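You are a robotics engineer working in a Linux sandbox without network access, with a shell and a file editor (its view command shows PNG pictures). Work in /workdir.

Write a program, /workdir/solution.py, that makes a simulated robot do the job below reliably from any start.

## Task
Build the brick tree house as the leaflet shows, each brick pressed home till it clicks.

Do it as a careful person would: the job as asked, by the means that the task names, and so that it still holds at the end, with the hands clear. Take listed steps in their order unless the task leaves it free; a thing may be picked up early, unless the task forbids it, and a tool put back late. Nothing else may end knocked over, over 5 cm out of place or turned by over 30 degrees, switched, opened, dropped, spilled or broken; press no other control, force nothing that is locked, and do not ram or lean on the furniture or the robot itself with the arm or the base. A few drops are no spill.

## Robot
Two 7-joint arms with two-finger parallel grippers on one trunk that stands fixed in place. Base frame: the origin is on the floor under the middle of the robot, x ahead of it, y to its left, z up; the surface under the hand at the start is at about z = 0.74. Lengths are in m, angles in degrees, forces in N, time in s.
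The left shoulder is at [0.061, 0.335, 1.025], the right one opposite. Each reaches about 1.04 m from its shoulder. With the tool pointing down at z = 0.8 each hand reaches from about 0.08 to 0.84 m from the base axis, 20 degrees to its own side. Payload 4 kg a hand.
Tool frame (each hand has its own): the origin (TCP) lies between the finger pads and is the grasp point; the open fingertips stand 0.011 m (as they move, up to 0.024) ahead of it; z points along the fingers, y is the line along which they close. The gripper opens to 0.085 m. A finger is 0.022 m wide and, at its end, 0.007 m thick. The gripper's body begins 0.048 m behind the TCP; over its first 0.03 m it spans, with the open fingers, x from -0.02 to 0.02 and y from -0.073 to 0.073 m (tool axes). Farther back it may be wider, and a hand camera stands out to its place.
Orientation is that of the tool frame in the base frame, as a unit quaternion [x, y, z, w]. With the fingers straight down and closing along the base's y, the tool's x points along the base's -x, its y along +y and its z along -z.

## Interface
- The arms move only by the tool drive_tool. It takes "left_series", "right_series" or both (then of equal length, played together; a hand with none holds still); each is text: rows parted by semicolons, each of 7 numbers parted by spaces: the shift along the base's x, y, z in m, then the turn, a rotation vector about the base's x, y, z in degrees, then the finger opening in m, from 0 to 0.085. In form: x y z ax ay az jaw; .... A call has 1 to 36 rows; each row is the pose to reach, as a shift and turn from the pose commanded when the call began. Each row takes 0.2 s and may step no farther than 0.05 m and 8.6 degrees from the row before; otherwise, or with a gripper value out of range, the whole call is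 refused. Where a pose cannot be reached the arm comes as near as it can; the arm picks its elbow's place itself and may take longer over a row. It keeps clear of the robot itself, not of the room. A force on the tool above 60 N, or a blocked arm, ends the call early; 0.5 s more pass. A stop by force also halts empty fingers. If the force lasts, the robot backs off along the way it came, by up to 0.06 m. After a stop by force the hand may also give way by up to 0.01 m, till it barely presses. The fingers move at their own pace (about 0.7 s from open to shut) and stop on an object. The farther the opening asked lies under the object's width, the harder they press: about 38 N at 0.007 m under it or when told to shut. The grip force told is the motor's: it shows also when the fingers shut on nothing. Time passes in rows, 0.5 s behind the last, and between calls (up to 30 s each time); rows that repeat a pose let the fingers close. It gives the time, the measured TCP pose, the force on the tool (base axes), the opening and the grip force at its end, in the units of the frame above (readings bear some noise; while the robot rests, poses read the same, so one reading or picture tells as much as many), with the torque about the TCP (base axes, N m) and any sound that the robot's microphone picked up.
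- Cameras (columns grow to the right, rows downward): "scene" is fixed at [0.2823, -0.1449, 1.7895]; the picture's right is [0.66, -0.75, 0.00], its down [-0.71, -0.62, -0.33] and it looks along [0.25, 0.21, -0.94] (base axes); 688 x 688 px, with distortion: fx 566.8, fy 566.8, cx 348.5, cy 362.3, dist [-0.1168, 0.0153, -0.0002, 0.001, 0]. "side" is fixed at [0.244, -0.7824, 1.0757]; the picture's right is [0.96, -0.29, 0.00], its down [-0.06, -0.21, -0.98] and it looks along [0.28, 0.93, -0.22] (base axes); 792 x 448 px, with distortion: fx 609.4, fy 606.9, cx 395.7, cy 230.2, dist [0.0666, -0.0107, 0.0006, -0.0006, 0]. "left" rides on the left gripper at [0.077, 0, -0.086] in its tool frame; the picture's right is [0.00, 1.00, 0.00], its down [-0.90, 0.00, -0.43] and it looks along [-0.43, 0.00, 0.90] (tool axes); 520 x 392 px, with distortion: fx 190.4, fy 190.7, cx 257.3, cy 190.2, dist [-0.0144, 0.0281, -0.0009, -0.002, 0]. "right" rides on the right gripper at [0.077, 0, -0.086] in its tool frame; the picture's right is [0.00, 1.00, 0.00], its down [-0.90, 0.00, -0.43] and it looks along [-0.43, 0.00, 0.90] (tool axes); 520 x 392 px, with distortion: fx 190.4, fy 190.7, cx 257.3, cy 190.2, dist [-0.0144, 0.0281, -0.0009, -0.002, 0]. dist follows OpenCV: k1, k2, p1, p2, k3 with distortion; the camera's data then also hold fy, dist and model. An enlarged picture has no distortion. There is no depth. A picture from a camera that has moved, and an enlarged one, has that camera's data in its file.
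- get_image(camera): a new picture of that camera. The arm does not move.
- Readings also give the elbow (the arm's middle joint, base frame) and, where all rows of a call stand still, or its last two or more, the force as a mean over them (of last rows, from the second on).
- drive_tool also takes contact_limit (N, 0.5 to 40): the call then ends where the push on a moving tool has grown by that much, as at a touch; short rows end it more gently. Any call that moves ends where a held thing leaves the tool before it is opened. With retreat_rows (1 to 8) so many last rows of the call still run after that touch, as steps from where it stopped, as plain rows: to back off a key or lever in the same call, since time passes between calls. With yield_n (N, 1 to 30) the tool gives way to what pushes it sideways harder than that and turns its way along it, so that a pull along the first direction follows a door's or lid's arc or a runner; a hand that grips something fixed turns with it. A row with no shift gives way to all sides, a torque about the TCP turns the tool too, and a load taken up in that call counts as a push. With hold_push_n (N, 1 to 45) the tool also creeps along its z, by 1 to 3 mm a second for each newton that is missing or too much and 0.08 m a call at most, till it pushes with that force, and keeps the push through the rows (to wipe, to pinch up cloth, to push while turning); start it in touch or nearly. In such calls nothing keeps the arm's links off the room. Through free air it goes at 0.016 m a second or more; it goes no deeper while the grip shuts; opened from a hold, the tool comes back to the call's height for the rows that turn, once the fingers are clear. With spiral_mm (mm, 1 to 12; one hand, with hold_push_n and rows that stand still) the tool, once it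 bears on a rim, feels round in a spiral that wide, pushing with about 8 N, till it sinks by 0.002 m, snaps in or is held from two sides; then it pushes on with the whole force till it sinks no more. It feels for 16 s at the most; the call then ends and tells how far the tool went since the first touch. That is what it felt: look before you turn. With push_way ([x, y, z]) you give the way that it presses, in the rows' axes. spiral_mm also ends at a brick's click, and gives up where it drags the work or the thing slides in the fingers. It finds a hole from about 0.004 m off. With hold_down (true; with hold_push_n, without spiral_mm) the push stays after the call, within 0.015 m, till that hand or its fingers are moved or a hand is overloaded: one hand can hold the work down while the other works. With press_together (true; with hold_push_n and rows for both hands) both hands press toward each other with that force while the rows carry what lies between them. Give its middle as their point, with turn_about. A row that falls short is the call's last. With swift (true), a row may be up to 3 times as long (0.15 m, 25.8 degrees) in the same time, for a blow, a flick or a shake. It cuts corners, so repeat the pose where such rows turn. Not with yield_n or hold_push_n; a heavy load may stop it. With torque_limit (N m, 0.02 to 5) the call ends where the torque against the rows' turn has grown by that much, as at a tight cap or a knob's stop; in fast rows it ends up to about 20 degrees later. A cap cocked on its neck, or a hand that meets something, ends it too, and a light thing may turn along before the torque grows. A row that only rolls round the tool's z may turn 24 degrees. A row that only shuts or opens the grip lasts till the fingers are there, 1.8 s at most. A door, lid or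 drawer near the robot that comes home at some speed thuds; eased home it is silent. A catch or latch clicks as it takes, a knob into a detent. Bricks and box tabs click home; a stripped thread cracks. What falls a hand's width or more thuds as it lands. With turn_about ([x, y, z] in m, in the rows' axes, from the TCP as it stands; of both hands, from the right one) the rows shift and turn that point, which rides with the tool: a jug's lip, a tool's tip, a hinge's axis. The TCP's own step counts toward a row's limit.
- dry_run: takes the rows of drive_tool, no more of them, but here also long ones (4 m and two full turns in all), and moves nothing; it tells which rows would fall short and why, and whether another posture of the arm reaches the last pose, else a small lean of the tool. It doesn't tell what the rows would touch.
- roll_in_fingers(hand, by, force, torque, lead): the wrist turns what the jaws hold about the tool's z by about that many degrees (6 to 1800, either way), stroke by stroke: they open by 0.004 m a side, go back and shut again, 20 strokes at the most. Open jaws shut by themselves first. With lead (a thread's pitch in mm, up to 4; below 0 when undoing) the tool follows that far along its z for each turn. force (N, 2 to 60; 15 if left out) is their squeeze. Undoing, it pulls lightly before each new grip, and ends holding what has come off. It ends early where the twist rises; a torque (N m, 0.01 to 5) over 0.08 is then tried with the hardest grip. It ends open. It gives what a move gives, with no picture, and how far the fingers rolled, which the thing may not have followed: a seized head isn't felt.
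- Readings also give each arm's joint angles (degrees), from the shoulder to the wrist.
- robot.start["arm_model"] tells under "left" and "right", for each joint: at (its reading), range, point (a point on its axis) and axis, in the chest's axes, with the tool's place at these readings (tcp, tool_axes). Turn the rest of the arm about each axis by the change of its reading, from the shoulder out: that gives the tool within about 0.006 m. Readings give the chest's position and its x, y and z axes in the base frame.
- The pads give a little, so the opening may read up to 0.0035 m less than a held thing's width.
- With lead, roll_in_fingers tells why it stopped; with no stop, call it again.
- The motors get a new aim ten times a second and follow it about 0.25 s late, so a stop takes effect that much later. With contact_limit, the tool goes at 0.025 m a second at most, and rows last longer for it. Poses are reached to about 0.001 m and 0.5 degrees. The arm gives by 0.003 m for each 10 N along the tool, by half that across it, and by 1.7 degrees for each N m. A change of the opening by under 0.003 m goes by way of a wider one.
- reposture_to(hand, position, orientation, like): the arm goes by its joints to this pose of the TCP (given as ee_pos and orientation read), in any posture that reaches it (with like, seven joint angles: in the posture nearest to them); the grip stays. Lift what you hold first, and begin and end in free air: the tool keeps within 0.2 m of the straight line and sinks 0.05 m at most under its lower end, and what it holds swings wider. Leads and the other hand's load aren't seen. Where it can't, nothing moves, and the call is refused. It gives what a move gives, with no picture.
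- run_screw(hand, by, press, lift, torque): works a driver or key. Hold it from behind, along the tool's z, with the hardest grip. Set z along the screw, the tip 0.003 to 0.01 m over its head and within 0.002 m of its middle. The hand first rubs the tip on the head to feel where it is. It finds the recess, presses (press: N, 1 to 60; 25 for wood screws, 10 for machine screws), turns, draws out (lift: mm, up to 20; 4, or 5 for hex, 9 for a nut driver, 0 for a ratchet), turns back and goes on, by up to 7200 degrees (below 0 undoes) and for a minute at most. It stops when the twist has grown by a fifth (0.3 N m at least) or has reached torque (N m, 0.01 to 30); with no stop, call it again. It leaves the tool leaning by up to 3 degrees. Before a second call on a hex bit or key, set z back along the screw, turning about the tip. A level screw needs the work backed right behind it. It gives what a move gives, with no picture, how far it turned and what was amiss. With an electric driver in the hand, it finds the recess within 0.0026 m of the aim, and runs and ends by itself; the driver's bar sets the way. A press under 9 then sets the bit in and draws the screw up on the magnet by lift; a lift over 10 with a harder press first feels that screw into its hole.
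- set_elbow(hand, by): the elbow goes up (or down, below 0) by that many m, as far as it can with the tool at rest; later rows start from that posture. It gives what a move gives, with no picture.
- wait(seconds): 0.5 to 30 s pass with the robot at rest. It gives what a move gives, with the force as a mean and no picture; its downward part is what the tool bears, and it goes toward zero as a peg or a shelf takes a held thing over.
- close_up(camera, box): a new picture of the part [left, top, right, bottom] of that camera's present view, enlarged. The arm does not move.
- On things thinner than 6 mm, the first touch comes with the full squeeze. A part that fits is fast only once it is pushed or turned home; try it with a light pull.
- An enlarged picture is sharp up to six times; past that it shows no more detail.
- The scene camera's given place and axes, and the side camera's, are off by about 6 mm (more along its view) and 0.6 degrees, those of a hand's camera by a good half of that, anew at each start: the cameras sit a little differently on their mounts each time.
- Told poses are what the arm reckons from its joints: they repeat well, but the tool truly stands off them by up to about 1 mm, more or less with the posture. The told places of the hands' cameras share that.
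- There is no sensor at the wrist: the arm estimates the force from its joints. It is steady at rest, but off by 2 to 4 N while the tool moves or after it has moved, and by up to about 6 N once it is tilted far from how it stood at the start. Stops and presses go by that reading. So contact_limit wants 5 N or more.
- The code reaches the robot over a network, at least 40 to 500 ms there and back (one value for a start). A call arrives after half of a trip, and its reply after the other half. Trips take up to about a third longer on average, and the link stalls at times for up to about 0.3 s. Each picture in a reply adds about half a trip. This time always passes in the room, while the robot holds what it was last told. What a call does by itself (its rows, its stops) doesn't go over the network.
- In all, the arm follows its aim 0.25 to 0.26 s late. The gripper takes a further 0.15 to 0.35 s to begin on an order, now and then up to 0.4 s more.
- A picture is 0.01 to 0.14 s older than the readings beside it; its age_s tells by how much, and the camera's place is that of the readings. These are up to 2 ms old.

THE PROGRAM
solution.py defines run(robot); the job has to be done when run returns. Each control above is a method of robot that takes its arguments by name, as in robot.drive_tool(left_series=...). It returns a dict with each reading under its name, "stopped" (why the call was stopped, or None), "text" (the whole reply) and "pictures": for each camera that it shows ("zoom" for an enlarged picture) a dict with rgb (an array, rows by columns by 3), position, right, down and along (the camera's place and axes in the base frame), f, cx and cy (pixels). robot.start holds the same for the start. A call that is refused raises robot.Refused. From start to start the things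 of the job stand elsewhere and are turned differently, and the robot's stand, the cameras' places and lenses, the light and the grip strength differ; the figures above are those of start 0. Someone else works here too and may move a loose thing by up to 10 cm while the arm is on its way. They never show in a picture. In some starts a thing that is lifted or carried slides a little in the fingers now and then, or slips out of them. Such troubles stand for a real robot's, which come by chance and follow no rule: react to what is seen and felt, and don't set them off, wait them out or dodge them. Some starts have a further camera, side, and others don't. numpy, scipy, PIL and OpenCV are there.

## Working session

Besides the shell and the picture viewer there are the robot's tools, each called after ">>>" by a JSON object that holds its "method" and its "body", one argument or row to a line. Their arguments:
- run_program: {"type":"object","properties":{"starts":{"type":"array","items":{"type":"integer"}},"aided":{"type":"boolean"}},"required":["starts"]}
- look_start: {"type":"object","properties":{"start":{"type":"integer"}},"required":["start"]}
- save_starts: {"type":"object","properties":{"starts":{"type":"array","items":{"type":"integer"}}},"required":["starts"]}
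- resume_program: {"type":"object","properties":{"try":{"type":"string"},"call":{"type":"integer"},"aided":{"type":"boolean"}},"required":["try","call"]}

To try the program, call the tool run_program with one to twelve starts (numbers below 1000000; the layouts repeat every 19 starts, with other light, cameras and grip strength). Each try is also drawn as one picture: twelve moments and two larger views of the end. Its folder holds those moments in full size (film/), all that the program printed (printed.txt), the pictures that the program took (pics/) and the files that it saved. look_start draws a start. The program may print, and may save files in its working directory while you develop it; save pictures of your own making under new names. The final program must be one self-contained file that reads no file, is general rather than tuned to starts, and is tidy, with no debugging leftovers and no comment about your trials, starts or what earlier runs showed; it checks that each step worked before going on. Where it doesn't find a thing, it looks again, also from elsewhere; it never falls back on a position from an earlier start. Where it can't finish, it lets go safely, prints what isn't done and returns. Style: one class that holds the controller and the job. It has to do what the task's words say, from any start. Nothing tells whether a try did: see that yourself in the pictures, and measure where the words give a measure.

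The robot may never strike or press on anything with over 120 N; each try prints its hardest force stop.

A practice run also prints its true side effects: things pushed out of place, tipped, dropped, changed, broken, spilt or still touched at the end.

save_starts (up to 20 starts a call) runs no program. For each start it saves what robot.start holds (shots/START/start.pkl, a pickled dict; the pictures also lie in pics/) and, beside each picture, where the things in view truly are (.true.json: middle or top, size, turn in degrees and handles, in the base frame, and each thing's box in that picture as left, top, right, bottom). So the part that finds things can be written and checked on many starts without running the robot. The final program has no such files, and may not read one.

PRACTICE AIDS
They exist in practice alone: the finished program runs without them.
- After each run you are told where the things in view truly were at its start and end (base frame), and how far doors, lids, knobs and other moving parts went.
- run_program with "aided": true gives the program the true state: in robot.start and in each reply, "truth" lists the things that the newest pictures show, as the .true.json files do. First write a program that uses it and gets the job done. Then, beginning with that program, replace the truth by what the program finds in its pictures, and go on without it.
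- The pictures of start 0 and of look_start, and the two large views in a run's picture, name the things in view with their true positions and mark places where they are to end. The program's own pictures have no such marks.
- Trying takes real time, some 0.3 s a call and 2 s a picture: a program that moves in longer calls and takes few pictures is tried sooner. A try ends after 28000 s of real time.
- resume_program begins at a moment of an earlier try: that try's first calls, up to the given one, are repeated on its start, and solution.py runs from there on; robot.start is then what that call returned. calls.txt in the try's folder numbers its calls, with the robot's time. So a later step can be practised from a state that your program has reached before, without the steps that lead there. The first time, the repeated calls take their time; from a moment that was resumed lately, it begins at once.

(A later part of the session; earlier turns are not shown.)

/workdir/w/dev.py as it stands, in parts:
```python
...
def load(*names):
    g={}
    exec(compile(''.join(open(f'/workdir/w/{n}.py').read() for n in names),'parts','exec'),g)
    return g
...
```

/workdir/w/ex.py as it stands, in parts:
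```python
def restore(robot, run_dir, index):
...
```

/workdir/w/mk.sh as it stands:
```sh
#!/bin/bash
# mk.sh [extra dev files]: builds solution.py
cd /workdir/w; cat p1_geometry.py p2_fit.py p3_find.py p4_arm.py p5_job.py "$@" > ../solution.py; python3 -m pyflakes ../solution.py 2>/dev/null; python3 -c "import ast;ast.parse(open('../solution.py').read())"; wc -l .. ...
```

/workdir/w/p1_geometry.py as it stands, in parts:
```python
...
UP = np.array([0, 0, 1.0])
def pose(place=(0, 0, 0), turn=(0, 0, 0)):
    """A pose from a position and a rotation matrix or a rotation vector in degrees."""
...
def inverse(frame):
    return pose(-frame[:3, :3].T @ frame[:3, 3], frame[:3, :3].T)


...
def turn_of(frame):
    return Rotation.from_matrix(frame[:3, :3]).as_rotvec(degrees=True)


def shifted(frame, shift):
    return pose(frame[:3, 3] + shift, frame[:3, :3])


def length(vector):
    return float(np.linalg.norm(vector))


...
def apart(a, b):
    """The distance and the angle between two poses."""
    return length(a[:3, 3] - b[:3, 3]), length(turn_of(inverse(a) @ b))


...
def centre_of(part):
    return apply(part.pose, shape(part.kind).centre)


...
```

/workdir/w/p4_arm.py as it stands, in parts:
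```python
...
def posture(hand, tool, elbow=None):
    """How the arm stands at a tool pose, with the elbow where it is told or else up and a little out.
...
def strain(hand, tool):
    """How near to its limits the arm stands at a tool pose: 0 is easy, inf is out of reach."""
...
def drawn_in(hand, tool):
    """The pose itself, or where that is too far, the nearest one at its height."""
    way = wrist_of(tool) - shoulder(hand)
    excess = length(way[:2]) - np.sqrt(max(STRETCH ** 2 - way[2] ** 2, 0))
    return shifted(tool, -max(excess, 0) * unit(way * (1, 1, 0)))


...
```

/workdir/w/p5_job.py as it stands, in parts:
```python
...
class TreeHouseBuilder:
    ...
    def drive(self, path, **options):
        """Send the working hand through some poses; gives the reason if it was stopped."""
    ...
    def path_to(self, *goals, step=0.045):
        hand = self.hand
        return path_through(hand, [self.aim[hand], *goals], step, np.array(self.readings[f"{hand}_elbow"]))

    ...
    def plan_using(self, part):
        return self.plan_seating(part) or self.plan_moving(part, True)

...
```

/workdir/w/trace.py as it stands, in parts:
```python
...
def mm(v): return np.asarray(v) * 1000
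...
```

View /workdir/w/m1.png

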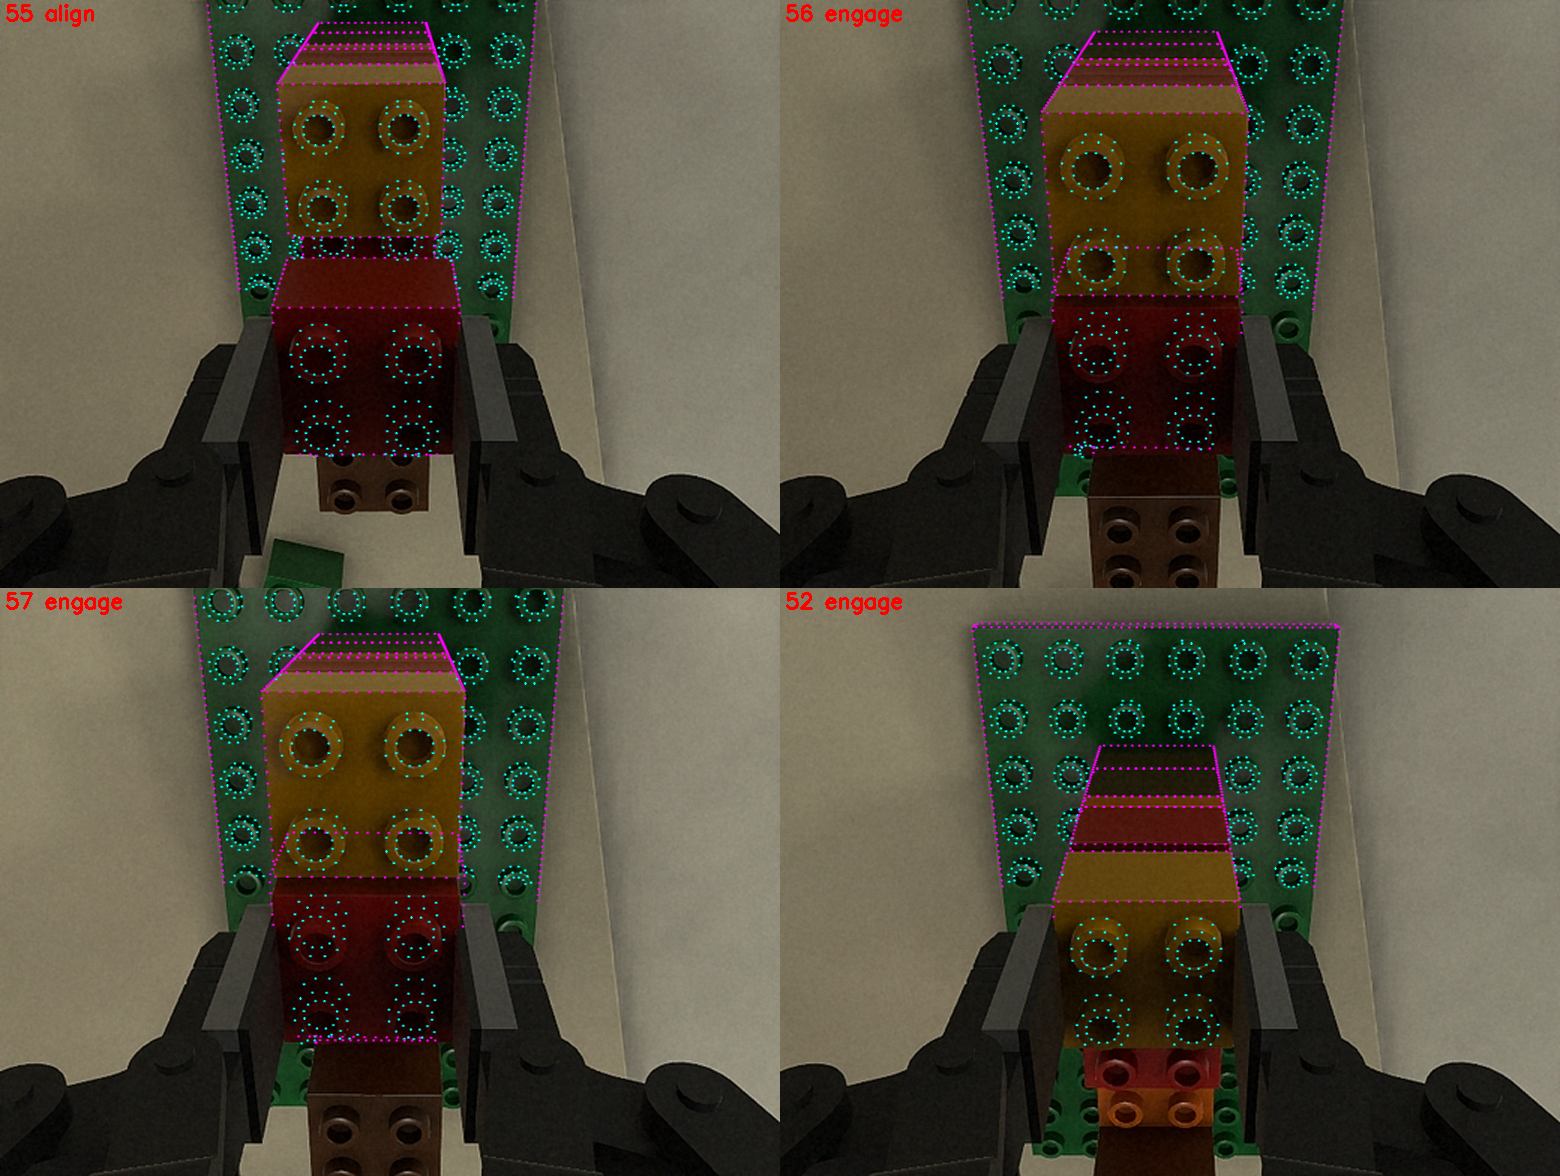

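```bash
cd /workdir/w; python3 - <<'P'
import pickle
L=pickle.load(open('../runs/016_start9/log.pkl','rb'))
for t in L[56]['truth']: print(t)
P
grep -n 'TAKE\|!!\|DRAG\|PROUD\|PRESSED' ../runs/016_start3/trace.txt | cut -c1-200
```

```text
{'name': 'green base plate', 'centre': [0.55, 0.018, 0.756], 'size': [0.192, 0.096, 0.011], 'yaw': 78.0, 'tilt': 0, 'foot_top_z': [0.751, 0.762]}
{'name': 'brown two-by-two brick', 'centre': [0.54, -0.029, 0.788], 'size': [0.032, 0.032, 0.023], 'yaw': -12.0, 'tilt': 0, 'foot_top_z': [0.777, 0.8]}
{'name': 'brown two-by-two brick', 'centre': [0.56, 0.065, 0.769], 'size': [0.032, 0.032, 0.023], 'yaw': 168.0, 'tilt': 0, 'foot_top_z': [0.757, 0.781]}
{'name': 'brown two-by-two brick', 'centre': [0.561, 0.065, 0.814], 'size': [0.032, 0.032, 0.023], 'yaw': 78.0, 'tilt': 0, 'foot_top_z': [0.802, 0.826]}
{'name': 'brown two-by-two brick', 'centre': [0.561, 0.065, 0.788], 'size': [0.032, 0.032, 0.023], 'yaw': -102.0, 'tilt': 0, 'foot_top_z': [0.777, 0.8]}
{'name': 'orange two-by-eight building plate', 'centre': [0.55, 0.018, 0.801], 'size': [0.128, 0.032, 0.011], 'yaw': 78.0, 'tilt': 0, 'foot_top_z': [0.796, 0.806]}
{'name': 'red two-by-four brick', 'centre': [0.544, -0.014, 0.814], 'size': [0.064, 0.032, 0.023], 'yaw': 78.0, 'tilt': 0, 'foot_top_z': [0.802, 0.826]}
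{'name': 'brown two-by-two brick', 'centre': [0.789, 0.179, 0.763], 'size': [0.032, 0.032, 0.023], 'yaw': 78.0, 'tilt': 0, 'foot_top_z': [0.751, 0.774]}
{'name': 'yellow two-by-two brick', 'centre': [0.54, -0.029, 0.833], 'size': [0.032, 0.032, 0.023], 'yaw': -102.0, 'tilt': 0, 'foot_top_z': [0.821, 0.845]}
{'name': 'red two-by-two brick', 'centre': [0.547, 0.002, 0.836], 'size': [0.032, 0.032, 0.023], 'yaw': 78.0, 'tilt': 0, 'foot_top_z': [0.825, 0.848]}
{'name': 'brown two-by-two brick', 'centre': [0.54, -0.029, 0.769], 'size': [0.032, 0.032, 0.023], 'yaw': -102.0, 'tilt': 0, 'foot_top_z': [0.757, 0.781]}
{'name': 'blue two-by-two sloped brick', 'centre': [0.803, 0.501, 0.763], 'size': [0.032, 0.032, 0.023], 'yaw': -120.0, 'tilt': 0, 'foot_top_z': [0.751, 0.774]}
{'name': 'blue two-by-two sloped brick', 'centre': [0.628, -0.269, 0.763], 'size': [0.032, 0.032, 0.023], 'yaw': 117.0, 'tilt': 0, 'foot_top_z': [0.751, 0.774]}
{'name': 'green two-by-six brick', 'centre': [0.645, 0.524, 0.763], 'size': [0.096, 0.032, 0.023], 'yaw': -8.0, 'tilt': 0, 'foot_top_z': [0.751, 0.774]}
{'name': 'light green two-by-four brick', 'centre': [0.662, 0.396, 0.763], 'size': [0.064, 0.032, 0.023], 'yaw': -40.0, 'tilt': 0, 'foot_top_z': [0.751, 0.774]}
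{'name': 'green two-by-two brick', 'centre': [0.622, 0.177, 0.763], 'size': [0.032, 0.032, 0.023], 'yaw': 60.0, 'tilt': 0, 'foot_top_z': [0.751, 0.774]}
108:  352 c119  TAKE brown 2x2@[522 361 761] tilt0 yaw34 m0.76 left lean 0 gripcost 0.0 cost 0.2 open 0.048 SEAT 0
124:  371 c132    PRESSED 0 sunk -0.2 F 16 grip 25.6 clicked
127:  376 c136    PROUD 0 -0.01 scores ['0.60', '0.60'] clicks 1 real 486 cpu 126
130:  380 c138  TAKE brown 2x2@[733 402 761] tilt0 yaw43 m0.84 left lean 0 gripcost 0.0 cost 0.3 open 0.048 SEAT 1
159:  410 c158    PRESSED 1 sunk -0.3 F 23 grip 24.7 clicked
163:  415 c162    PROUD 1 0.64 scores ['0.60', '0.61'] clicks 2 real 550 cpu 129
166:  418 c164  TAKE brown 2x2@[466 472 755] tilt17 yaw63 m0.68 left lean 8 gripcost 0.2 cost 1.5 open 0.048 SEAT 2
167:  425 c168  !! drive RuntimeError('the brown 2x2 is not between the fingers')
172:  435 c174  TAKE brown 2x2@[811 369 761] tilt0 yaw58 m0.76 left lean 7 gripcost 0.1 cost 1.2 open 0.048 SEAT 2
193:  457 c189    PRESSED 2 sunk 0.2 F 10 grip 24.8 clicked
196:  461 c193    PROUD 2 0.00 scores ['0.61', '0.61'] clicks 3 real 605 cpu 132
199:  464 c195  TAKE brown 2x2@[462 475 755] tilt21 yaw68 m0.72 left lean 6 gripcost 0.2 cost 1.5 open 0.048 SEAT 3
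216:  486 c209    PRESSED 3 sunk 1.1 F 21 grip 25.1 clicked
220:  490 c213    PROUD 3 1.20 scores ['0.55', '0.56'] clicks 4 real 648 cpu 133
223:  493 c215  TAKE orange 2x8@[741  53 754] tilt0 yaw51 m0.70 left lean 15 gripcost 0.3 cost 2.6 open 0.048 SEAT 4
254:  527 c237    PRESSED 4 sunk 2.6 F 27 grip 25.2 clicked
257:  532 c241    PROUD 4 2.00 scores ['0.71', '0.72'] clicks 5 real 728 cpu 137
258:  532 c241    !! TAMP
272:  549 c253    PRESSED 4 sunk 1.8 F 42 grip 24.1 !! NO CLICK
276:  552 c256    PROUD 4 2.08 scores ['0.73', '0.73'] clicks 5 real 756 cpu 137
277:  552 c256    !! TAMP
291:  570 c268    PRESSED 4 sunk 1.8 F 40 grip 20.6 !! NO CLICK
295:  572 c271    PROUD 4 1.50 scores ['0.73', '0.74'] clicks 5 real 785 cpu 137
298:  577 c273  TAKE red 2x4@[791 191 761] tilt0 yaw46 m0.75 left lean 15 gripcost 0.2 cost 2.2 open 0.048 SEAT 5
316:  603 c288    PRESSED 5 sunk 0.4 F 26 grip 24.2 clicked
320:  608 c292    PROUD 5 -0.02 scores ['0.69', '0.69'] clicks 6 real 833 cpu 140
323:  611 c294  TAKE brown 2x2@[ 660 -152  761] tilt0 yaw44 m0.71 left lean 15 gripcost 0.2 cost 1.8 open 0.048 SEAT 6
339:  632 c307    PRESSED 6 sunk 0.3 F 16 grip 23.7 clicked
342:  637 c311    PROUD 6 -0.78 scores ['0.68', '0.68'] clicks 7 real 900 cpu 141
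345:  642 c313  TAKE yellow 2x2@[634 521 761] tilt0 yaw30 m0.83 left lean 0 gripcost 0.0 cost 0.2 open 0.048 SEAT 7
379:  676 c335    PRESSED 7 sunk -1.2 F 11 grip 24.6 clicked
382:  679 c339    PROUD 7 1.27 scores ['0.80', '0.81'] clicks 8 real 971 cpu 143
385:  684 c341  TAKE red 2x2@[466 -56 755] tilt20 yaw1 m0.76 left lean 13 gripcost 0.0 cost 0.9 open 0.048 SEAT 8
412:  713 c359    PRESSED 8 sunk -1.6 F 11 grip 24.7 clicked
415:  717 c363    PROUD 8 1.15 scores ['0.71', '0.71'] clicks 9 real 1017 cpu 146
420:  725 c367  TAKE brown 2x2@[462 557 756] tilt90 yaw-92 m0.60 left lean 0 gripcost 0.0 cost 20.4 open 0.048 PUT brown 2x2@[537 560 767] tilt90 yaw-60 m0.60
425:  751 c379  TAKE brown 2x2@[537 560 767] tilt90 yaw-59 m0.57 left lean 30 gripcost 0.4 cost 8.2 open 0.048 PUT brown 2x2@[537 560 761] tilt0 yaw-140 m0.60
429:  766 c387  !! take RuntimeError('the left hand falls short')
```

```bash
cd /workdir/w; sed -n '1,107p' ../runs/016_start3/trace.txt | cut -c1-260 | grep -v 'drive' | cut -c1-250
```

```text
    9 c4      pic 0 survey right [570.  10. 751.] 0.32
   11 c6      pic 1 survey right [740.  10. 751.] 0.32
   14 c8      pic 2 survey right [ 740. -240.  751.] 0.32
   16 c10     pic 3 survey right [ 570. -240.  751.] 0.32
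   23 c13     pic 4 survey left [570. 260. 751.] 0.32
   26 c15     pic 5 survey left [740. 260. 751.] 0.32
   28 c17     pic 6 survey left [740. 510. 751.] 0.32
   30 c19     pic 7 survey left [570. 510. 751.] 0.32
   30 c19      fresh: blue slope@[634 -77 761] tilt0 yaw26 m0.84; green 2x2@[ 566 -166  761] tilt0 yaw45 m0.84; green 2x6@[484 169 761] tilt0 yaw162 m0.79; red 2x2@[463 -56 755] tilt21 yaw2 m0.78; light green 2x4@[517 -49 761] tilt0 yaw91 m0.67 | mis
   30 c19      fresh: blue slope@[634 -78 761] tilt0 yaw26 m0.80; brown 2x2@[ 658 -152  761] tilt0 yaw44 m0.73; red 2x4@[717  14 797] tilt84 yaw-61 m0.59 | missing 9
   30 c19      fresh: brown 2x2@[ 656 -151  761] tilt0 yaw44 m0.86; blue slope@[631 -77 761] tilt0 yaw26 m0.81 | missing 9
   30 c19      fresh: red 2x2@[461 -55 755] tilt21 yaw2 m0.80; blue slope@[632 -75 761] tilt0 yaw26 m0.77; brown 2x2@[ 657 -150  761] tilt0 yaw44 m0.71; green 2x2@[ 564 -164  761] tilt0 yaw45 m0.70 | missing 9
   30 c19      fresh: brown 2x2@[555 395 761] tilt0 yaw43 m0.67; green 2x6@[489 166 761] tilt0 yaw162 m0.64; brown 2x2@[464 468 756] tilt18 yaw63 m0.58 | missing 7
   30 c19      fresh: brown 2x2@[807 367 761] tilt0 yaw58 m0.68; brown 2x2@[730 399 761] tilt0 yaw43 m0.62; red 2x4@[789 190 761] tilt0 yaw46 m0.57 | missing 4
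   30 c19      fresh: blue slope@[765 472 761] tilt0 yaw3 m0.68; brown 2x2@[809 369 761] tilt0 yaw58 m0.63; yellow 2x2@[633 518 761] tilt0 yaw29 m0.62; brown 2x2@[732 401 761] tilt0 yaw43 m0.57 | missing 2
   30 c19      fresh: brown 2x2@[557 397 761] tilt0 yaw44 m0.68; yellow 2x2@[631 519 761] tilt0 yaw30 m0.64; brown 2x2@[460 554 756] tilt90 yaw-93 m0.64; brown 2x2@[466 470 756] tilt17 yaw63 m0.57 | missing 1
   30 c19   board [657. 200. 751.] [0. 0. 0.] plate base plate@[654 231 754] tilt0 yaw104 m0.54 missing ['orange 2x8']
   58 c21     pic 8 calibrate left [557. 397. 761.] 0.16
   62 c23     pic 9 calibrate left [557. 397. 761.] 0.16
   66 c25     pic 10 calibrate left [557. 397. 761.] 0.16
   66 c25   offset left [-2.5 -1.5 -5.1]
   80 c30     pic 11 calibrate right [ 564. -164.  761.] 0.16
   85 c32     pic 12 calibrate right [ 564. -164.  761.] 0.16
   89 c34     pic 13 calibrate right [ 564. -164.  761.] 0.16
   89 c34   offset right [ 0.3 -4.6 -1.3]
   96 c37     pic 14 take_stock right [ 637. -463.  751.] 0.32
   96 c37      fresh:  | missing 1
  101 c39     pic 15 take_stock right [ 606. -548.  751.] 0.32
  101 c39      fresh:  | missing 1
  108 c41     pic 16 take_stock right [ 630. -672.  751.] 0.32
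  108 c41      fresh:  | missing 1
  118 c43     pic 17 take_stock right [ 467. -463.  751.] 0.32
  118 c43      fresh:  | missing 1
  123 c45     pic 18 take_stock right [ 467. -537.  751.] 0.32
  123 c45      fresh:  | missing 1
  129 c47     pic 19 take_stock right [ 459. -613.  751.] 0.32
  129 c47      fresh:  | missing 1
  134 c49     pic 20 take_stock right [ 506. -694.  751.] 0.32
  134 c49      fresh:  | missing 1
  145 c51     pic 21 take_stock right [ 554. -775.  751.] 0.32
  145 c51      fresh:  | missing 1
  152 c53     pic 22 take_stock right [ 591. -871.  751.] 0.32
  152 c53      fresh:  | missing 1
  160 c55     pic 23 take_stock right [ 503. -841.  751.] 0.32
  160 c55      fresh:  | missing 1
  164 c57     pic 24 take_stock right [ 565. -919.  751.] 0.32
  164 c57      fresh:  | missing 1
  170 c59     pic 25 take_stock right [ 431. -948.  751.] 0.32
  170 c59      fresh:  | missing 1
  178 c61     pic 26 take_stock right [ 472. -990.  751.] 0.32
  178 c61      fresh:  | missing 1
  184 c63     pic 27 take_stock right [ 340. -658.  751.] 0.32
  184 c63      fresh:  | missing 1
  190 c65     pic 28 take_stock right [ 418. -712.  751.] 0.32
  190 c65      fresh:  | missing 1
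  199 c67     pic 29 take_stock right [ 464. -790.  751.] 0.32
  199 c67      fresh:  | missing 1
  204 c69     pic 30 take_stock right [ 523. -719.  751.] 0.32
  204 c69      fresh:  | missing 1
  214 c71     pic 31 take_stock right [ 666. -690.  751.] 0.32
  214 c71      fresh: blue slope@[ 712 -800  763] tilt78 yaw84 m0.56 | missing 1
  224 c73     pic 32 take_stock right [ 591. -605.  751.] 0.32
  224 c73      fresh:  | missing 1
  233 c76     pic 33 take_stock right [ 862. -740.  751.] 0.32
  233 c76      fresh:  | missing 1
  244 c78     pic 34 take_stock right [617. -40. 751.] 0.32
  244 c78      fresh: red 2x2@[467 -57 755] tilt21 yaw2 m0.80; blue slope@[638 -78 761] tilt0 yaw26 m0.77; green 2x2@[ 570 -166  761] tilt0 yaw46 m0.76; light green 2x4@[521 -49 761] tilt0 yaw91 m0.76; brown 2x2@[ 662 -152  761] tilt0 yaw44 m0.75 | m
  249 c80     pic 35 take_stock right [ 617. -280.  751.] 0.32
  249 c80      fresh:  | missing 1
  252 c82     pic 36 take_stock right [437. -40. 751.] 0.32
  252 c82      fresh: blue slope@[638 -76 761] tilt0 yaw25 m0.73; red 2x2@[465 -57 753] tilt10 yaw89 m0.73; brown 2x2@[ 662 -150  761] tilt0 yaw44 m0.67; light green 2x4@[521 -48 761] tilt0 yaw90 m0.61 | missing 1
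  257 c84     pic 37 take_stock right [ 437. -280.  751.] 0.32
  257 c84      fresh: green 2x2@[ 569 -164  761] tilt0 yaw45 m0.74 | missing 1
  261 c86     pic 38 take_stock right [797. -40. 751.] 0.32
  261 c86      fresh: orange 2x8@[743  54 754] tilt0 yaw51 m0.65 | missing 1
  265 c88     pic 39 take_stock right [ 797. -280.  751.] 0.32
  265 c88      fresh:  | missing 1
  276 c92     pic 40 take_stock left [617. 200. 751.] 0.32
  276 c92      fresh: red 2x4@[791 193 761] tilt0 yaw46 m0.70; green 2x6@[488 168 761] tilt0 yaw162 m0.66 | missing 1
  281 c94     pic 41 take_stock left [437. 200. 751.] 0.32
  281 c94      fresh: green 2x6@[490 166 758] tilt14 yaw163 m0.62 | missing 1
  286 c96     pic 42 take_stock left [797. 200. 751.] 0.32
  286 c96      fresh: red 2x4@[791 192 761] tilt0 yaw46 m0.75 | missing 1
  295 c98     pic 43 take_stock left [617. 440. 751.] 0.32
  295 c98      fresh: blue slope@[767 475 761] tilt0 yaw3 m0.73; yellow 2x2@[633 522 761] tilt0 yaw30 m0.70; brown 2x2@[733 403 761] tilt0 yaw43 m0.68; brown 2x2@[812 371 761] tilt0 yaw58 m0.66; brown 2x2@[466 471 756] tilt17 yaw63 m0.62; brown 2x2@[
  300 c100    pic 44 take_stock left [437. 440. 751.] 0.32
  300 c100     fresh: brown 2x2@[464 472 750] tilt0 yaw60 m0.70; brown 2x2@[558 399 761] tilt0 yaw44 m0.67 | missing 2
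  304 c102    pic 45 take_stock left [797. 440. 751.] 0.32
  304 c102     fresh: brown 2x2@[811 369 761] tilt0 yaw58 m0.67; blue slope@[766 473 761] tilt0 yaw3 m0.56; brown 2x2@[732 402 761] tilt0 yaw43 m0.54 | missing 2
  315 c104    pic 46 take_stock left [617. 680. 751.] 0.32
  315 c104     fresh: yellow 2x2@[635 521 761] tilt0 yaw30 m0.65; brown 2x2@[461 555 756] tilt90 yaw-94 m0.57; light green 2x4@[666 680 776] tilt101 yaw-178 m0.54 | missing 1
  320 c106    pic 47 take_stock left [437. 680. 751.] 0.32
  320 c106     fresh: brown 2x2@[463 557 756] tilt90 yaw-92 m0.64 | missing 1
  323 c108    pic 48 take_stock left [797. 680. 751.] 0.32
  323 c108     fresh:  | missing 1
  334 c111    pic 49 take_stock left [617. -40. 751.] 0.32
  334 c111     fresh: red 2x2@[466 -58 755] tilt21 yaw3 m0.75; brown 2x2@[ 662 -152  761] tilt0 yaw44 m0.73; blue slope@[637 -78 761] tilt0 yaw26 m0.70; light green 2x4@[521 -50 761] tilt0 yaw91 m0.59 | missing 0
  339 c113    pic 50 find_plate left [654. 231. 754.] 0.3
  339 c113     plate fit 0.54 rim 0.80 n 2176 moved [-0.  0.  0.] [-0.  0. -0.]
  339 c113     plate fit 0.54 rim 0.80 n 2176 moved [-0.  0.  0.] [-0.  0. -0.]
  339 c113  plate base plate@[656 232 754] tilt0 yaw104 m0.60
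  345 c115    pic 51 inspect left [558. 399. 761.] 0.13
  345 c115     fresh:  | missing 1
  347 c117    pic 52 take_stock left [558. 399. 761.] 0.32
  347 c117     fresh: brown 2x2@[523 361 761] tilt0 yaw33 m0.70; brown 2x2@[735 403 761] tilt0 yaw42 m0.68; yellow 2x2@[634 522 761] tilt0 yaw30 m0.68; brown 2x2@[466 472 755] tilt16 yaw63 m0.67 | missing 0
  352 c119    pic 53 inspect left [523. 361. 761.] 0.13
  352 c119     fresh: brown 2x2@[522 361 761] tilt0 yaw34 m0.76 | missing 0
```

```bash
cd /workdir/w; sed -n '164,171p;199,222p;416,440p' ../runs/016_start3/trace.txt | cut -c1-260; python3 - <<'P'
import pickle
L=pickle.load(open('../runs/016_start3/log.pkl','rb'))
for i in (-1,-4):
  for t in L[i]['truth']: print(i,t['name'][:22],t['centre'],t['yaw'],t['tilt'],t['foot_top_z'])
P
```

```text
  418 c164    pic 63 inspect left [466. 472. 755.] 0.13
  418 c164     fresh: brown 2x2@[466 472 755] tilt17 yaw63 m0.68 | missing 0
  418 c164  TAKE brown 2x2@[466 472 755] tilt17 yaw63 m0.68 left lean 8 gripcost 0.2 cost 1.5 open 0.048 SEAT 2
  425 c168  !! drive RuntimeError('the brown 2x2 is not between the fingers')
  430 c172    pic 64 take_stock left [465. 469. 751.] 0.32
  430 c172     fresh: yellow 2x2@[635 522 761] tilt0 yaw30 m0.73; brown 2x2@[463 475 756] tilt22 yaw68 m0.66; brown 2x2@[462 556 756] tilt90 yaw-91 m0.64 | missing 0
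  435 c174    pic 65 inspect left [811. 369. 761.] 0.13
  435 c174     fresh: brown 2x2@[811 369 761] tilt0 yaw58 m0.76 | missing 0
  464 c195  TAKE brown 2x2@[462 475 755] tilt21 yaw68 m0.72 left lean 6 gripcost 0.2 cost 1.5 open 0.048 SEAT 3
  474 c201    pic 71 align left [644. 272. 802.] 0.12
  474 c201     held scores 0.71 0.71 0.70 0.71 0.71 0.71 moved(tool axes) [ 0.7  0.4 -1.1] [ 0.2  0.2 -0.4]
  474 c201     plate fit 0.73 rim 0.78 n 983 moved [ 0.9 -0.  -0.5] [ 0.  -0.1 -0.1]
  474 c201     GAUGE align 3 off(tool xy) -6.70 1.63 beside 2.01 above 30.73 30.82 turn [ 0.1  0.2 -0.2]
  477 c202     drive engage left to [644.8 276.8 816.3] err [-0.3 -0.1 -0.5] 0.3deg F [1.8, -1.5, -1.3] T [0.27, 0.31, 0.35] w 0.0316  []
  479 c203     drive engage left to [644.6 274.9 809.5] err [ 0.3 -0.3  1.4] 0.4deg F [2.3, -1.2, 3.4] T [0.33, 0.32, 0.24] w 0.0316  []
  479 c204    pic 72 engage left [645. 274. 775.] 0.12
  479 c204     held scores 0.73 0.73 0.72 0.73 0.56 0.72 moved(tool axes) [ 0.7  0.2 -0.6] [-0.3  0.2 -0.2]
  479 c204     plate fit 0.74 rim 0.78 n 865 moved [-0.  -0.5  0.2] [-0.1  0.  -0. ]
  479 c204     GAUGE engage 3 off(tool xy) -0.92 -0.09 beside 0.17 above 3.53 3.65 turn [ 0.   0.3 -0.5]
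  479 c204    press seat [645.3 274.8 808.3]
  481 c205     drive press left to [643.7 275.  805.5] err [ 1.2 -0.6  4.9] 0.4deg F [2.1, -1.2, 7.7] T [0.31, 0.32, 0.22] w 0.0316  []
  482 c206     drive press left to [642.9 275.1 801.5] err [ 2.  -0.4  6.1] 0.5deg F [0.9, -2.1, 11.7] T [0.27, 0.06, 0.22] w 0.0316  []
  483 c207     drive press left to [642.  275.2 797.5] err [ 2.8 -0.5 10. ] 0.6deg F [1.9, -1.6, 15.4] T [0.25, 0.12, 0.23] w 0.0316  []
  484 c208     drive press left to [641.1 275.3 793.5] err [ 3.8 -0.5 13.7] 0.7deg F [0.5, -1.2, 20.9] T [0.25, 0.25, 0.25] w 0.0316  ['heard: click']
  486 c209     drive press left to [645.3 274.8 805.2] err [-0.2 -0.2  2.1] 0.5deg F [-1.5, -2.0, 6.3] T [0.21, -0.09, 0.17] w 0.0316  []
  486 c209    PRESSED 3 sunk 1.1 F 21 grip 25.1 clicked
  488 c210     drive release left to [645.3 274.8 805.2] err [-0.3 -0.3  2. ] 0.5deg F [1.1, -2.3, 0.8] T [0.24, 0.11, 0.18] w 0.0456  []
  490 c213    pic 73 proud left [643. 279. 787.] 0.15
  490 c213     plate fit 0.73 rim 0.80 n 1203 moved [-0.1  0.2 -0.2] [-0.   0.   0.1]
  490 c213    PROUD 3 1.20 scores ['0.55', '0.56'] clicks 4 real 648 cpu 133
  493 c215    pic 74 inspect left [743.  54. 754.] 0.2
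  493 c215     fresh: orange 2x8@[741  53 754] tilt0 yaw51 m0.70 | missing 0
  721 c365    pic 103 inspect left [462. 556. 756.] 0.13
  721 c365     fresh: brown 2x2@[461 557 756] tilt90 yaw-92 m0.72 | missing 0
  725 c367    pic 104 inspect left [461. 557. 756.] 0.16
  725 c367     fresh: brown 2x2@[462 557 756] tilt90 yaw-92 m0.60 | missing 0
  725 c367  TAKE brown 2x2@[462 557 756] tilt90 yaw-92 m0.60 left lean 0 gripcost 0.0 cost 20.4 open 0.048 PUT brown 2x2@[537 560 767] tilt90 yaw-60 m0.60
  747 c377    pic 105 inspect left [537. 560. 767.] 0.13
  747 c377     fresh: brown 2x2@[537 560 767] tilt90 yaw-59 m0.63 | missing 0
  751 c379    pic 106 inspect left [537. 560. 767.] 0.16
  751 c379     fresh: brown 2x2@[537 560 767] tilt90 yaw-59 m0.57 | missing 0
  751 c379  TAKE brown 2x2@[537 560 767] tilt90 yaw-59 m0.57 left lean 30 gripcost 0.4 cost 8.2 open 0.048 PUT brown 2x2@[537 560 761] tilt0 yaw-140 m0.60
  763 c383     drive take left to [526.2 553.1 788.5] err [-6.7 -7.1 19. ] 123.1deg F [2.2, -1.9, 0.5] T [0.21, 0.49, 0.38] w 0.0481  ['left hand out of reach, approached as far as the arm can: row 1 (row 1: joint 6, 7 at its end (1 is at the shoulder); sh']
  765 c385     drive take left to [526.2 553.1 788.5] err [-5.5 -6.5 18.5] 123.5deg F [0.4, -1.0, 0.3] T [0.12, 0.2, 0.24] w 0.0481  ['left hand out of reach, approached as far as the arm can: row 1 (row 1: joint 6, 7 at its end (1 is at the shoulder); sh']
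  766 c387     drive take left to [526.2 553.1 788.5] err [-4.1 -7.8 18. ] 124.9deg F [2.0, 0.9, 1.8] T [-0.26, 0.46, 0.14] w 0.0481  ['left hand out of reach, approached as far as the arm can: row 1 (row 1: joint 6, 7 at its end (1 is at the shoulder); sh']
  766 c387  !! take RuntimeError('the left hand falls short')
  768 c389     drive release left to [522.1 545.3 841.5] err [  2.2   0.5 -26.2] 0.6deg F [1.2, -0.8, 0.0] T [0.07, 0.28, 0.22] w 0.0481  ['left hand out of reach, approached as far as the arm can: row 1 (row 1: joint 6, 7 at its end (1 is at the shoulder); sh
  769 c390     drive release left to [522.1 545.3 841.5] err [  2.1  -0.1 -21.4] 0.6deg F [1.4, -2.2, 0.5] T [0.24, 0.43, 0.3] w 0.0481  ['left hand out of reach, approached as far as the arm can: row 1 (row 1: joint 6, 7 at its end (1 is at the shoulder); sh'
  770 c391     drive release left to [522.1 545.3 841.5] err [  3.5  -0.5 -16.1] 0.6deg F [1.6, -1.7, 0.1] T [0.24, 0.43, 0.37] w 0.0481  ['left hand out of reach, approached as far as the arm can: row 1 (row 1: joint 6, 7 at its end (1 is at the shoulder); sh
  772 c393     drive release left to [525.6 544.8 860.4] err [  1.5  -0.2 -26.3] 0.7deg F [1.5, -2.5, -0.3] T [0.3, 0.27, 0.43] w 0.0481  ['left hand out of reach, approached as far as the arm can: row 1 (row 1: joint 6, 7 at its end (1 is at the shoulder); sh
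  773 c394     drive release left to [525.6 544.8 860.4] err [  1.7  -0.6 -21.1] 0.7deg F [0.9, -2.7, -0.5] T [0.28, 0.27, 0.42] w 0.0481  ['left hand out of reach, approached as far as the arm can: row 1 (row 1: joint 6, 7 at its end (1 is at the shoulder); s
  774 c395     drive release left to [525.6 544.8 860.4] err [  3.2  -0.6 -15.4] 1.1deg F [1.9, -2.3, -0.9] T [0.29, 0.35, 0.39] w 0.0481  ['left hand out of reach, approached as far as the arm can: row 1 (row 1: joint 6, 7 at its end (1 is at the shoulder); s
  776 c397     drive  left to [ 360.  500. 1020.] err [ 170.    43.  -175.6] 172.9deg F [1.7, -0.7, 0.5] T [0.1, 0.41, 0.33] w 0.0481  ['left hand out of reach, approached as far as the arm can: row 1 (row 1: joint 6, 7 at its end (1 is at the shoulder); sh']
  777 c399     drive  left to [ 360.  500. 1020.] err [ 170.9   42.3 -175.5] 173.3deg F [1.5, -2.6, 1.3] T [0.27, 0.52, 0.42] w 0.0481  ['left hand out of reach, approached as far as the arm can: row 1 (row 1: joint 6, 7 at its end (1 is at the shoulder); sh']
  779 c401     drive  left to [ 360.  500. 1020.] err [ 172.1   41.6 -175.4] 173.5deg F [2.6, -1.9, -0.2] T [0.22, 0.53, 0.44] w 0.0481  ['left hand out of reach, approached as far as the arm can: row 1 (row 1: joint 6, 7 at its end (1 is at the shoulder); sh'
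-1 green base plate [0.657, 0.233, 0.756] -75.0 0 [0.751, 0.762]
-1 brown two-by-two brick [0.536, 0.558, 0.767] 27.0 90 [0.751, 0.783]
-1 brown two-by-two brick [0.645, 0.28, 0.788] -165.0 0 [0.777, 0.8]
-1 brown two-by-two brick [0.645, 0.28, 0.814] 15.0 0 [0.802, 0.826]
-1 brown two-by-two brick [0.67, 0.187, 0.769] 105.0 0 [0.757, 0.781]
-1 orange two-by-eight bu [0.657, 0.233, 0.801] -75.0 0 [0.796, 0.806]
-1 red two-by-four brick [0.666, 0.202, 0.814] 105.0 0 [0.802, 0.826]
-1 brown two-by-two brick [0.645, 0.28, 0.769] -165.0 0 [0.757, 0.781]
-1 yellow two-by-two bric [0.67, 0.187, 0.833] -165.0 0 [0.821, 0.845]
-1 red two-by-two brick [0.662, 0.218, 0.833] 15.0 0 [0.821, 0.845]
-1 brown two-by-two brick [0.67, 0.187, 0.788] -75.0 0 [0.777, 0.8]
-1 blue two-by-two sloped [0.768, 0.472, 0.763] 2.0 0 [0.751, 0.774]
-1 blue two-by-two sloped [0.637, -0.079, 0.763] 25.0 0 [0.751, 0.774]
-1 green two-by-six brick [0.49, 0.167, 0.763] -19.0 0 [0.751, 0.774]
-1 light green two-by-fou [0.521, -0.05, 0.763] 90.0 0 [0.751, 0.774]
-1 green two-by-two brick [0.569, -0.167, 0.763] -135.0 0 [0.751, 0.774]
-4 green base plate [0.657, 0.233, 0.756] -75.0 0 [0.751, 0.762]
-4 brown two-by-two brick [0.46, 0.556, 0.756] -55.0 90 [0.74, 0.772]
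-4 brown two-by-two brick [0.645, 0.28, 0.788] -165.0 0 [0.777, 0.8]
-4 brown two-by-two brick [0.645, 0.28, 0.814] 15.0 0 [0.802, 0.826]
-4 brown two-by-two brick [0.67, 0.187, 0.769] 105.0 0 [0.757, 0.781]
-4 orange two-by-eight bu [0.657, 0.233, 0.801] -75.0 0 [0.796, 0.806]
-4 red two-by-four brick [0.666, 0.202, 0.814] 105.0 0 [0.802, 0.826]
-4 brown two-by-two brick [0.645, 0.28, 0.769] -165.0 0 [0.757, 0.781]
-4 yellow two-by-two bric [0.67, 0.187, 0.833] -165.0 0 [0.821, 0.845]
-4 red two-by-two brick [0.662, 0.218, 0.833] 15.0 0 [0.821, 0.845]
-4 brown two-by-two brick [0.67, 0.187, 0.788] -75.0 0 [0.777, 0.8]
-4 blue two-by-two sloped [0.768, 0.472, 0.763] 2.0 0 [0.751, 0.774]
-4 blue two-by-two sloped [0.637, -0.079, 0.763] 25.0 0 [0.751, 0.774]
-4 green two-by-six brick [0.49, 0.167, 0.763] -19.0 0 [0.751, 0.774]
-4 light green two-by-fou [0.521, -0.05, 0.763] 90.0 0 [0.751, 0.774]
-4 green two-by-two brick [0.569, -0.167, 0.763] -135.0 0 [0.751, 0.774]
```

```bash
cd /workdir/w; ls ../runs/016_start3; sed -n '166,170p;378,388p' ../runs/016_start3/calls.txt | cut -c1-420; python3 - <<'P'
import pickle,numpy as np
st=pickle.load(open('../shots/3/start.pkl','rb'))
m=st['arm_model']['left']
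print(m.keys() if hasattr(m,'keys') else type(m))
print(m)
P
```

```text
calls.txt
film
film.png
log.pkl
pics
printed.txt
solution.py
trace.txt
166 422.6 s drive_tool
167 424.1 s drive_tool
168 425.4 s drive_tool
169 426.7 s drive_tool
170 428.0 s drive_tool
378 751.0 s drive_tool
379 751.2 s close_up
380 756.6 s drive_tool
381 761.1 s drive_tool
382 762.0 s drive_tool
383 762.9 s drive_tool
384 763.9 s drive_tool
385 764.7 s drive_tool
386 765.6 s drive_tool
387 766.5 s drive_tool
388 767.4 s drive_tool
dict_keys(['at', 'range', 'point', 'axis', 'slides', 'tcp', 'tool_axes'])
{'at': [-11.08, 25.68, -36.21, 88.93, 15.68, 70.67, 152.14], 'range': [[-175.0, 175.0], [-126.0, 126.0], [-175.0, 175.0], [2.0, 145.0], [-175.0, 175.0], [-117.0, 117.0], [-175.0, 175.0]], 'point': [[0.06, 0.33, -0.1284], [0.059, 0.3353, 0.0], [0.1472, 0.3591, 0.1896], [0.2344, 0.3709, 0.3808], [0.406, 0.2738, 0.3131], [0.4944, 0.2272, 0.2778], [0.4939, 0.227, 0.1104]], 'axis': [[0.0, 0.0, -1.0], [-0.1922, 0.9814, 0.0], [0.4253, 0.0833, 0.9012], [0.3674, 0.8941, -0.2561], [0.8349, -0.4384, -0.3328], [0.4645, 0.8856, -0.0013], [-0.0023, -0.0003, -1.0]], 'slides': [False, False, False, False, False, False, False], 'tcp': [0.4936, 0.227, -0.0317], 'tool_axes': [[-1.0, -0.0032, 0.0023], [-0.0032, 1.0, -0.0003], [-0.0023, -0.0003, -1.0]]}
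```

```bash
cd /workdir/w; cat > e8.py <<'P'

def run(robot):
    b = restore(robot, '016_start3', 106); h = 'left'
    def js(tag): print(tag, b.readings[h + '_joint angles'], 'elbow', mm(b.readings[h + '_elbow']), 'tool', mm(b.tool(h)[:3, 3]), 'model', {k: np.round(v, 2) for k, v in vars(posture(h, b.tool(h))).items()})
    js('start')
    part = min(b.loose, key=lambda p: length(centre_of(p) - (0.537, 0.56, 0.767)))
    plan = b.plan_using(part)
    tool = drawn_in(h, plan.part.pose @ plan.grip.tool @ pose((0, 0, -0.035)))
    print('goal', mm(tool[:3, 3]), tool[:3, :3].round(2), vars(posture(h, tool)), strain(h, tool))
    path = b.path_to(shifted(tool, 0.04 * UP), tool); aim = b.aim[h]
    print(len(path))
    series = ";".join(" ".join(f"{value:.5f}" for value in (*(row - aim)[:3, 3], *turn_of(row @ inverse(aim)), 0.085)) for row in path[:36])
    r = robot.dry_run(left_series=series); print({k: v for k, v in r.items() if k != 'pictures'})
    for i in range(0, len(path), 4):
        b.drive(path[i:i + 4]); js('row %d' % i); print('    ', apart(b.tool(h), b.aim[h]), [l for l in b.readings['text'].split('\n') if 'reach' in l])
    up = shifted(tool, 0.12 * UP)
    for like in (None, [0, 30, -30, 80, 15, 75, 0]):
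        try:
            b.readings = robot.reposture_to(hand=h, position=up[:3, 3].tolist(), orientation=Rotation.from_matrix(up[:3, :3]).as_quat().tolist(), **({'like': like} if like else {}))
            print(b.readings['text'][:600]); js('reposture')
        except robot.Refused as e: print('refused', e)
    b.aim[h] = b.tool(h)
    b.drive(b.path_to(tool)); js('down')
P
./mk.sh trace.py ex.py e8.py
```

```text
1666 ../solution.py
```

>>> {"method": "resume_program", "body": {
  "try": "016_start3",
  "call": 378,
  "aided": true
}}

```text
start 3: the program ran to its end; ended at 775 s after 11 calls; force stops 0; side effects: none; picture: runs/017_start3/film.png
truly, at the start (base frame, m): green base plate middle [0.656, 0.232, 0.756], turned -76.0 degrees; brown two-by-two brick middle [0.46, 0.556, 0.756], turned -55.0 degrees; brown two-by-two brick middle [0.467, 0.471, 0.758], turned -118.0 degrees; brown two-by-two brick middle [0.661, -0.153, 0.763], turned 44.0 degrees; brown two-by-two brick middle [0.559, 0.397, 0.763], turned 133.0 degrees; orange two-by-eight building plate middle [0.743, 0.052, 0.756], turned -130.0 degrees; red two-by-four brick middle [0.792, 0.19, 0.763], turned -134.0 degrees; brown two-by-two brick middle [0.734, 0.401, 0.763], turned -48.0 degrees; yellow two-by-two brick middle [0.635, 0.52, 0.763], turned -60.0 degrees; red two-by-two brick middle [0.466, -0.057, 0.757], turned 92.0 degrees; brown two-by-two brick middle [0.812, 0.368, 0.763], turned -32.0 degrees; blue two-by-two sloped brick middle [0.768, 0.472, 0.763], turned 2.0 degrees; blue two-by-two sloped brick middle [0.637, -0.079, 0.763], turned 25.0 degrees; green two-by-six brick middle [0.49, 0.167, 0.763], turned -19.0 degrees; light green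 two-by-four brick middle [0.521, -0.05, 0.763], turned 90.0 degrees; green two-by-two brick middle [0.569, -0.167, 0.763], turned -135.0 degrees
truly, at the end (base frame, m): green base plate middle [0.657, 0.233, 0.756], turned -75.0 degrees; brown two-by-two brick middle [0.536, 0.558, 0.767], turned 27.0 degrees; brown two-by-two brick middle [0.645, 0.28, 0.788], turned -165.0 degrees; brown two-by-two brick middle [0.645, 0.28, 0.814], turned 15.0 degrees; brown two-by-two brick middle [0.67, 0.187, 0.769], turned 105.0 degrees; orange two-by-eight building plate middle [0.657, 0.233, 0.801], turned -75.0 degrees; red two-by-four brick middle [0.666, 0.202, 0.814], turned 105.0 degrees; brown two-by-two brick middle [0.645, 0.28, 0.769], turned -165.0 degrees; yellow two-by-two brick middle [0.67, 0.187, 0.833], turned -165.0 degrees; red two-by-two brick middle [0.662, 0.218, 0.833], turned 15.0 degrees; brown two-by-two brick middle [0.67, 0.187, 0.788], turned -75.0 degrees; blue two-by-two sloped brick middle [0.768, 0.472, 0.763], turned 2.0 degrees; blue two-by-two sloped brick middle [0.637, -0.079, 0.763], turned 25.0 degrees; green two-by-six brick middle [0.49, 0.167, 0.763], turned -19.0 degrees; light green two-by-four brick middle [0.521, -0.05, 0.763], turned 90.0 degrees; green two-by-two brick middle [0.569, -0.167, 0.763], turned -135.0 degrees
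4(0.38), 'bend': np.float64(18.79), 'twist': np.float64(-92.7), 'yaw': np.float64(-137.36), 'lean': array([ 13.2, -22.9,   0. ])}
     (0.0008122541536278649, 0.3587735644061798) []
row 16 [-7.8, 33.7, 21.6, 125.7, 46.3, -11.3, 124.7] elbow [ 292.   368.1 1373.9] tool [511.  545.7 819.7] model {'stretch': np.float64(0.35), 'bend': np.float64(19.89), 'twist': np.float64(-61.09), 'yaw': np.float64(-149.74), 'lean': array([ 15.1, -26. ,   0. ])}
     (0.0015345365293532422, 0.2903395581360349) []
clock: 761.8
left_ee_pos: [0.511, 0.545, 0.9389]
left_orientation: [-0.254, 0.932, 0.068, 0.249]
left_force: [2.8, -1.7, 0.3]
left_wrist_torque: [0.1, 0.51, 0.32]
left_grip_width: 0.0848
left_gripper_force: 0.1
left_joint angles: [-39.2, 18.2, -19.7, 117.0, 33.7, 18.9, 141.9]
left_elbow: [0.1571, 0.4159, 1.4251]
right_ee_pos: [0.3598, -0.4998, 1.0197]
right_orientation: [0.643, 0.766, 0.0, -0.001]
right_force: [-1.4, -1.2, 0.1]
right_wrist_torque: [0.17, -0.25, -0.16]
right_grip_width: 0.0853
right_gripper_force: 0.1
right_joint angles: [-80.2, 15.7, -62.9, 102.5, 14.7, 70.9, 113.4]
right_elbo
reposture [-39.2, 18.2, -19.7, 117.0, 33.7, 18.9, 141.9] elbow [ 157.1  415.9 1425.1] tool [511.  545.  938.9] model {'stretch': np.float64(0.39), 'bend': np.float64(24.31), 'twist': np.float64(-124.03), 'yaw': np.float64(-149.51), 'lean': array([ 15.2, -25.8,   0. ])}
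clock: 767.9
left_ee_pos: [0.5108, 0.5448, 0.9386]
left_orientation: [-0.255, 0.932, 0.067, 0.249]
left_force: [1.7, -2.0, 0.2]
left_wrist_torque: [0.2, 0.37, 0.41]
left_grip_width: 0.0848
left_gripper_force: 0.0
left_joint angles: [24.2, 26.5, 64.9, 119.2, 121.4, -28.8, 48.9]
left_elbow: [0.24, 0.2591, 1.3991]
right_ee_pos: [0.3599, -0.4997, 1.0197]
right_orientation: [0.642, 0.767, 0.0, -0.001]
right_force: [-1.2, -1.9, 0.0]
right_wrist_torque: [0.2, -0.28, -0.01]
right_grip_width: 0.0853
right_gripper_force: 0.0
right_joint angles: [-80.2, 15.7, -62.9, 102.5, 14.7, 70.9, 113.4]
right_elbow:
reposture [24.2, 26.5, 64.9, 119.2, 121.4, -28.8, 48.9] elbow [ 240.   259.1 1399.1] tool [510.8 544.8 938.6] model {'stretch': np.float64(0.39), 'bend': np.float64(24.21), 'twist': np.float64(-124.05), 'yaw': np.float64(-149.4), 'lean': array([ 15.1, -25.8,   0. ])}
down [-13.4, 24.2, 11.6, 122.4, 174.2, -4.3, 176.1] elbow [ 227.2  376.  1408.1] tool [512.9 541.4 879.3] model {'stretch': np.float64(0.37), 'bend': np.float64(19.96), 'twist': np.float64(86.91), 'yaw': np.float64(32.22), 'lean': array([ 15.6, -25.5,   0. ])}
```

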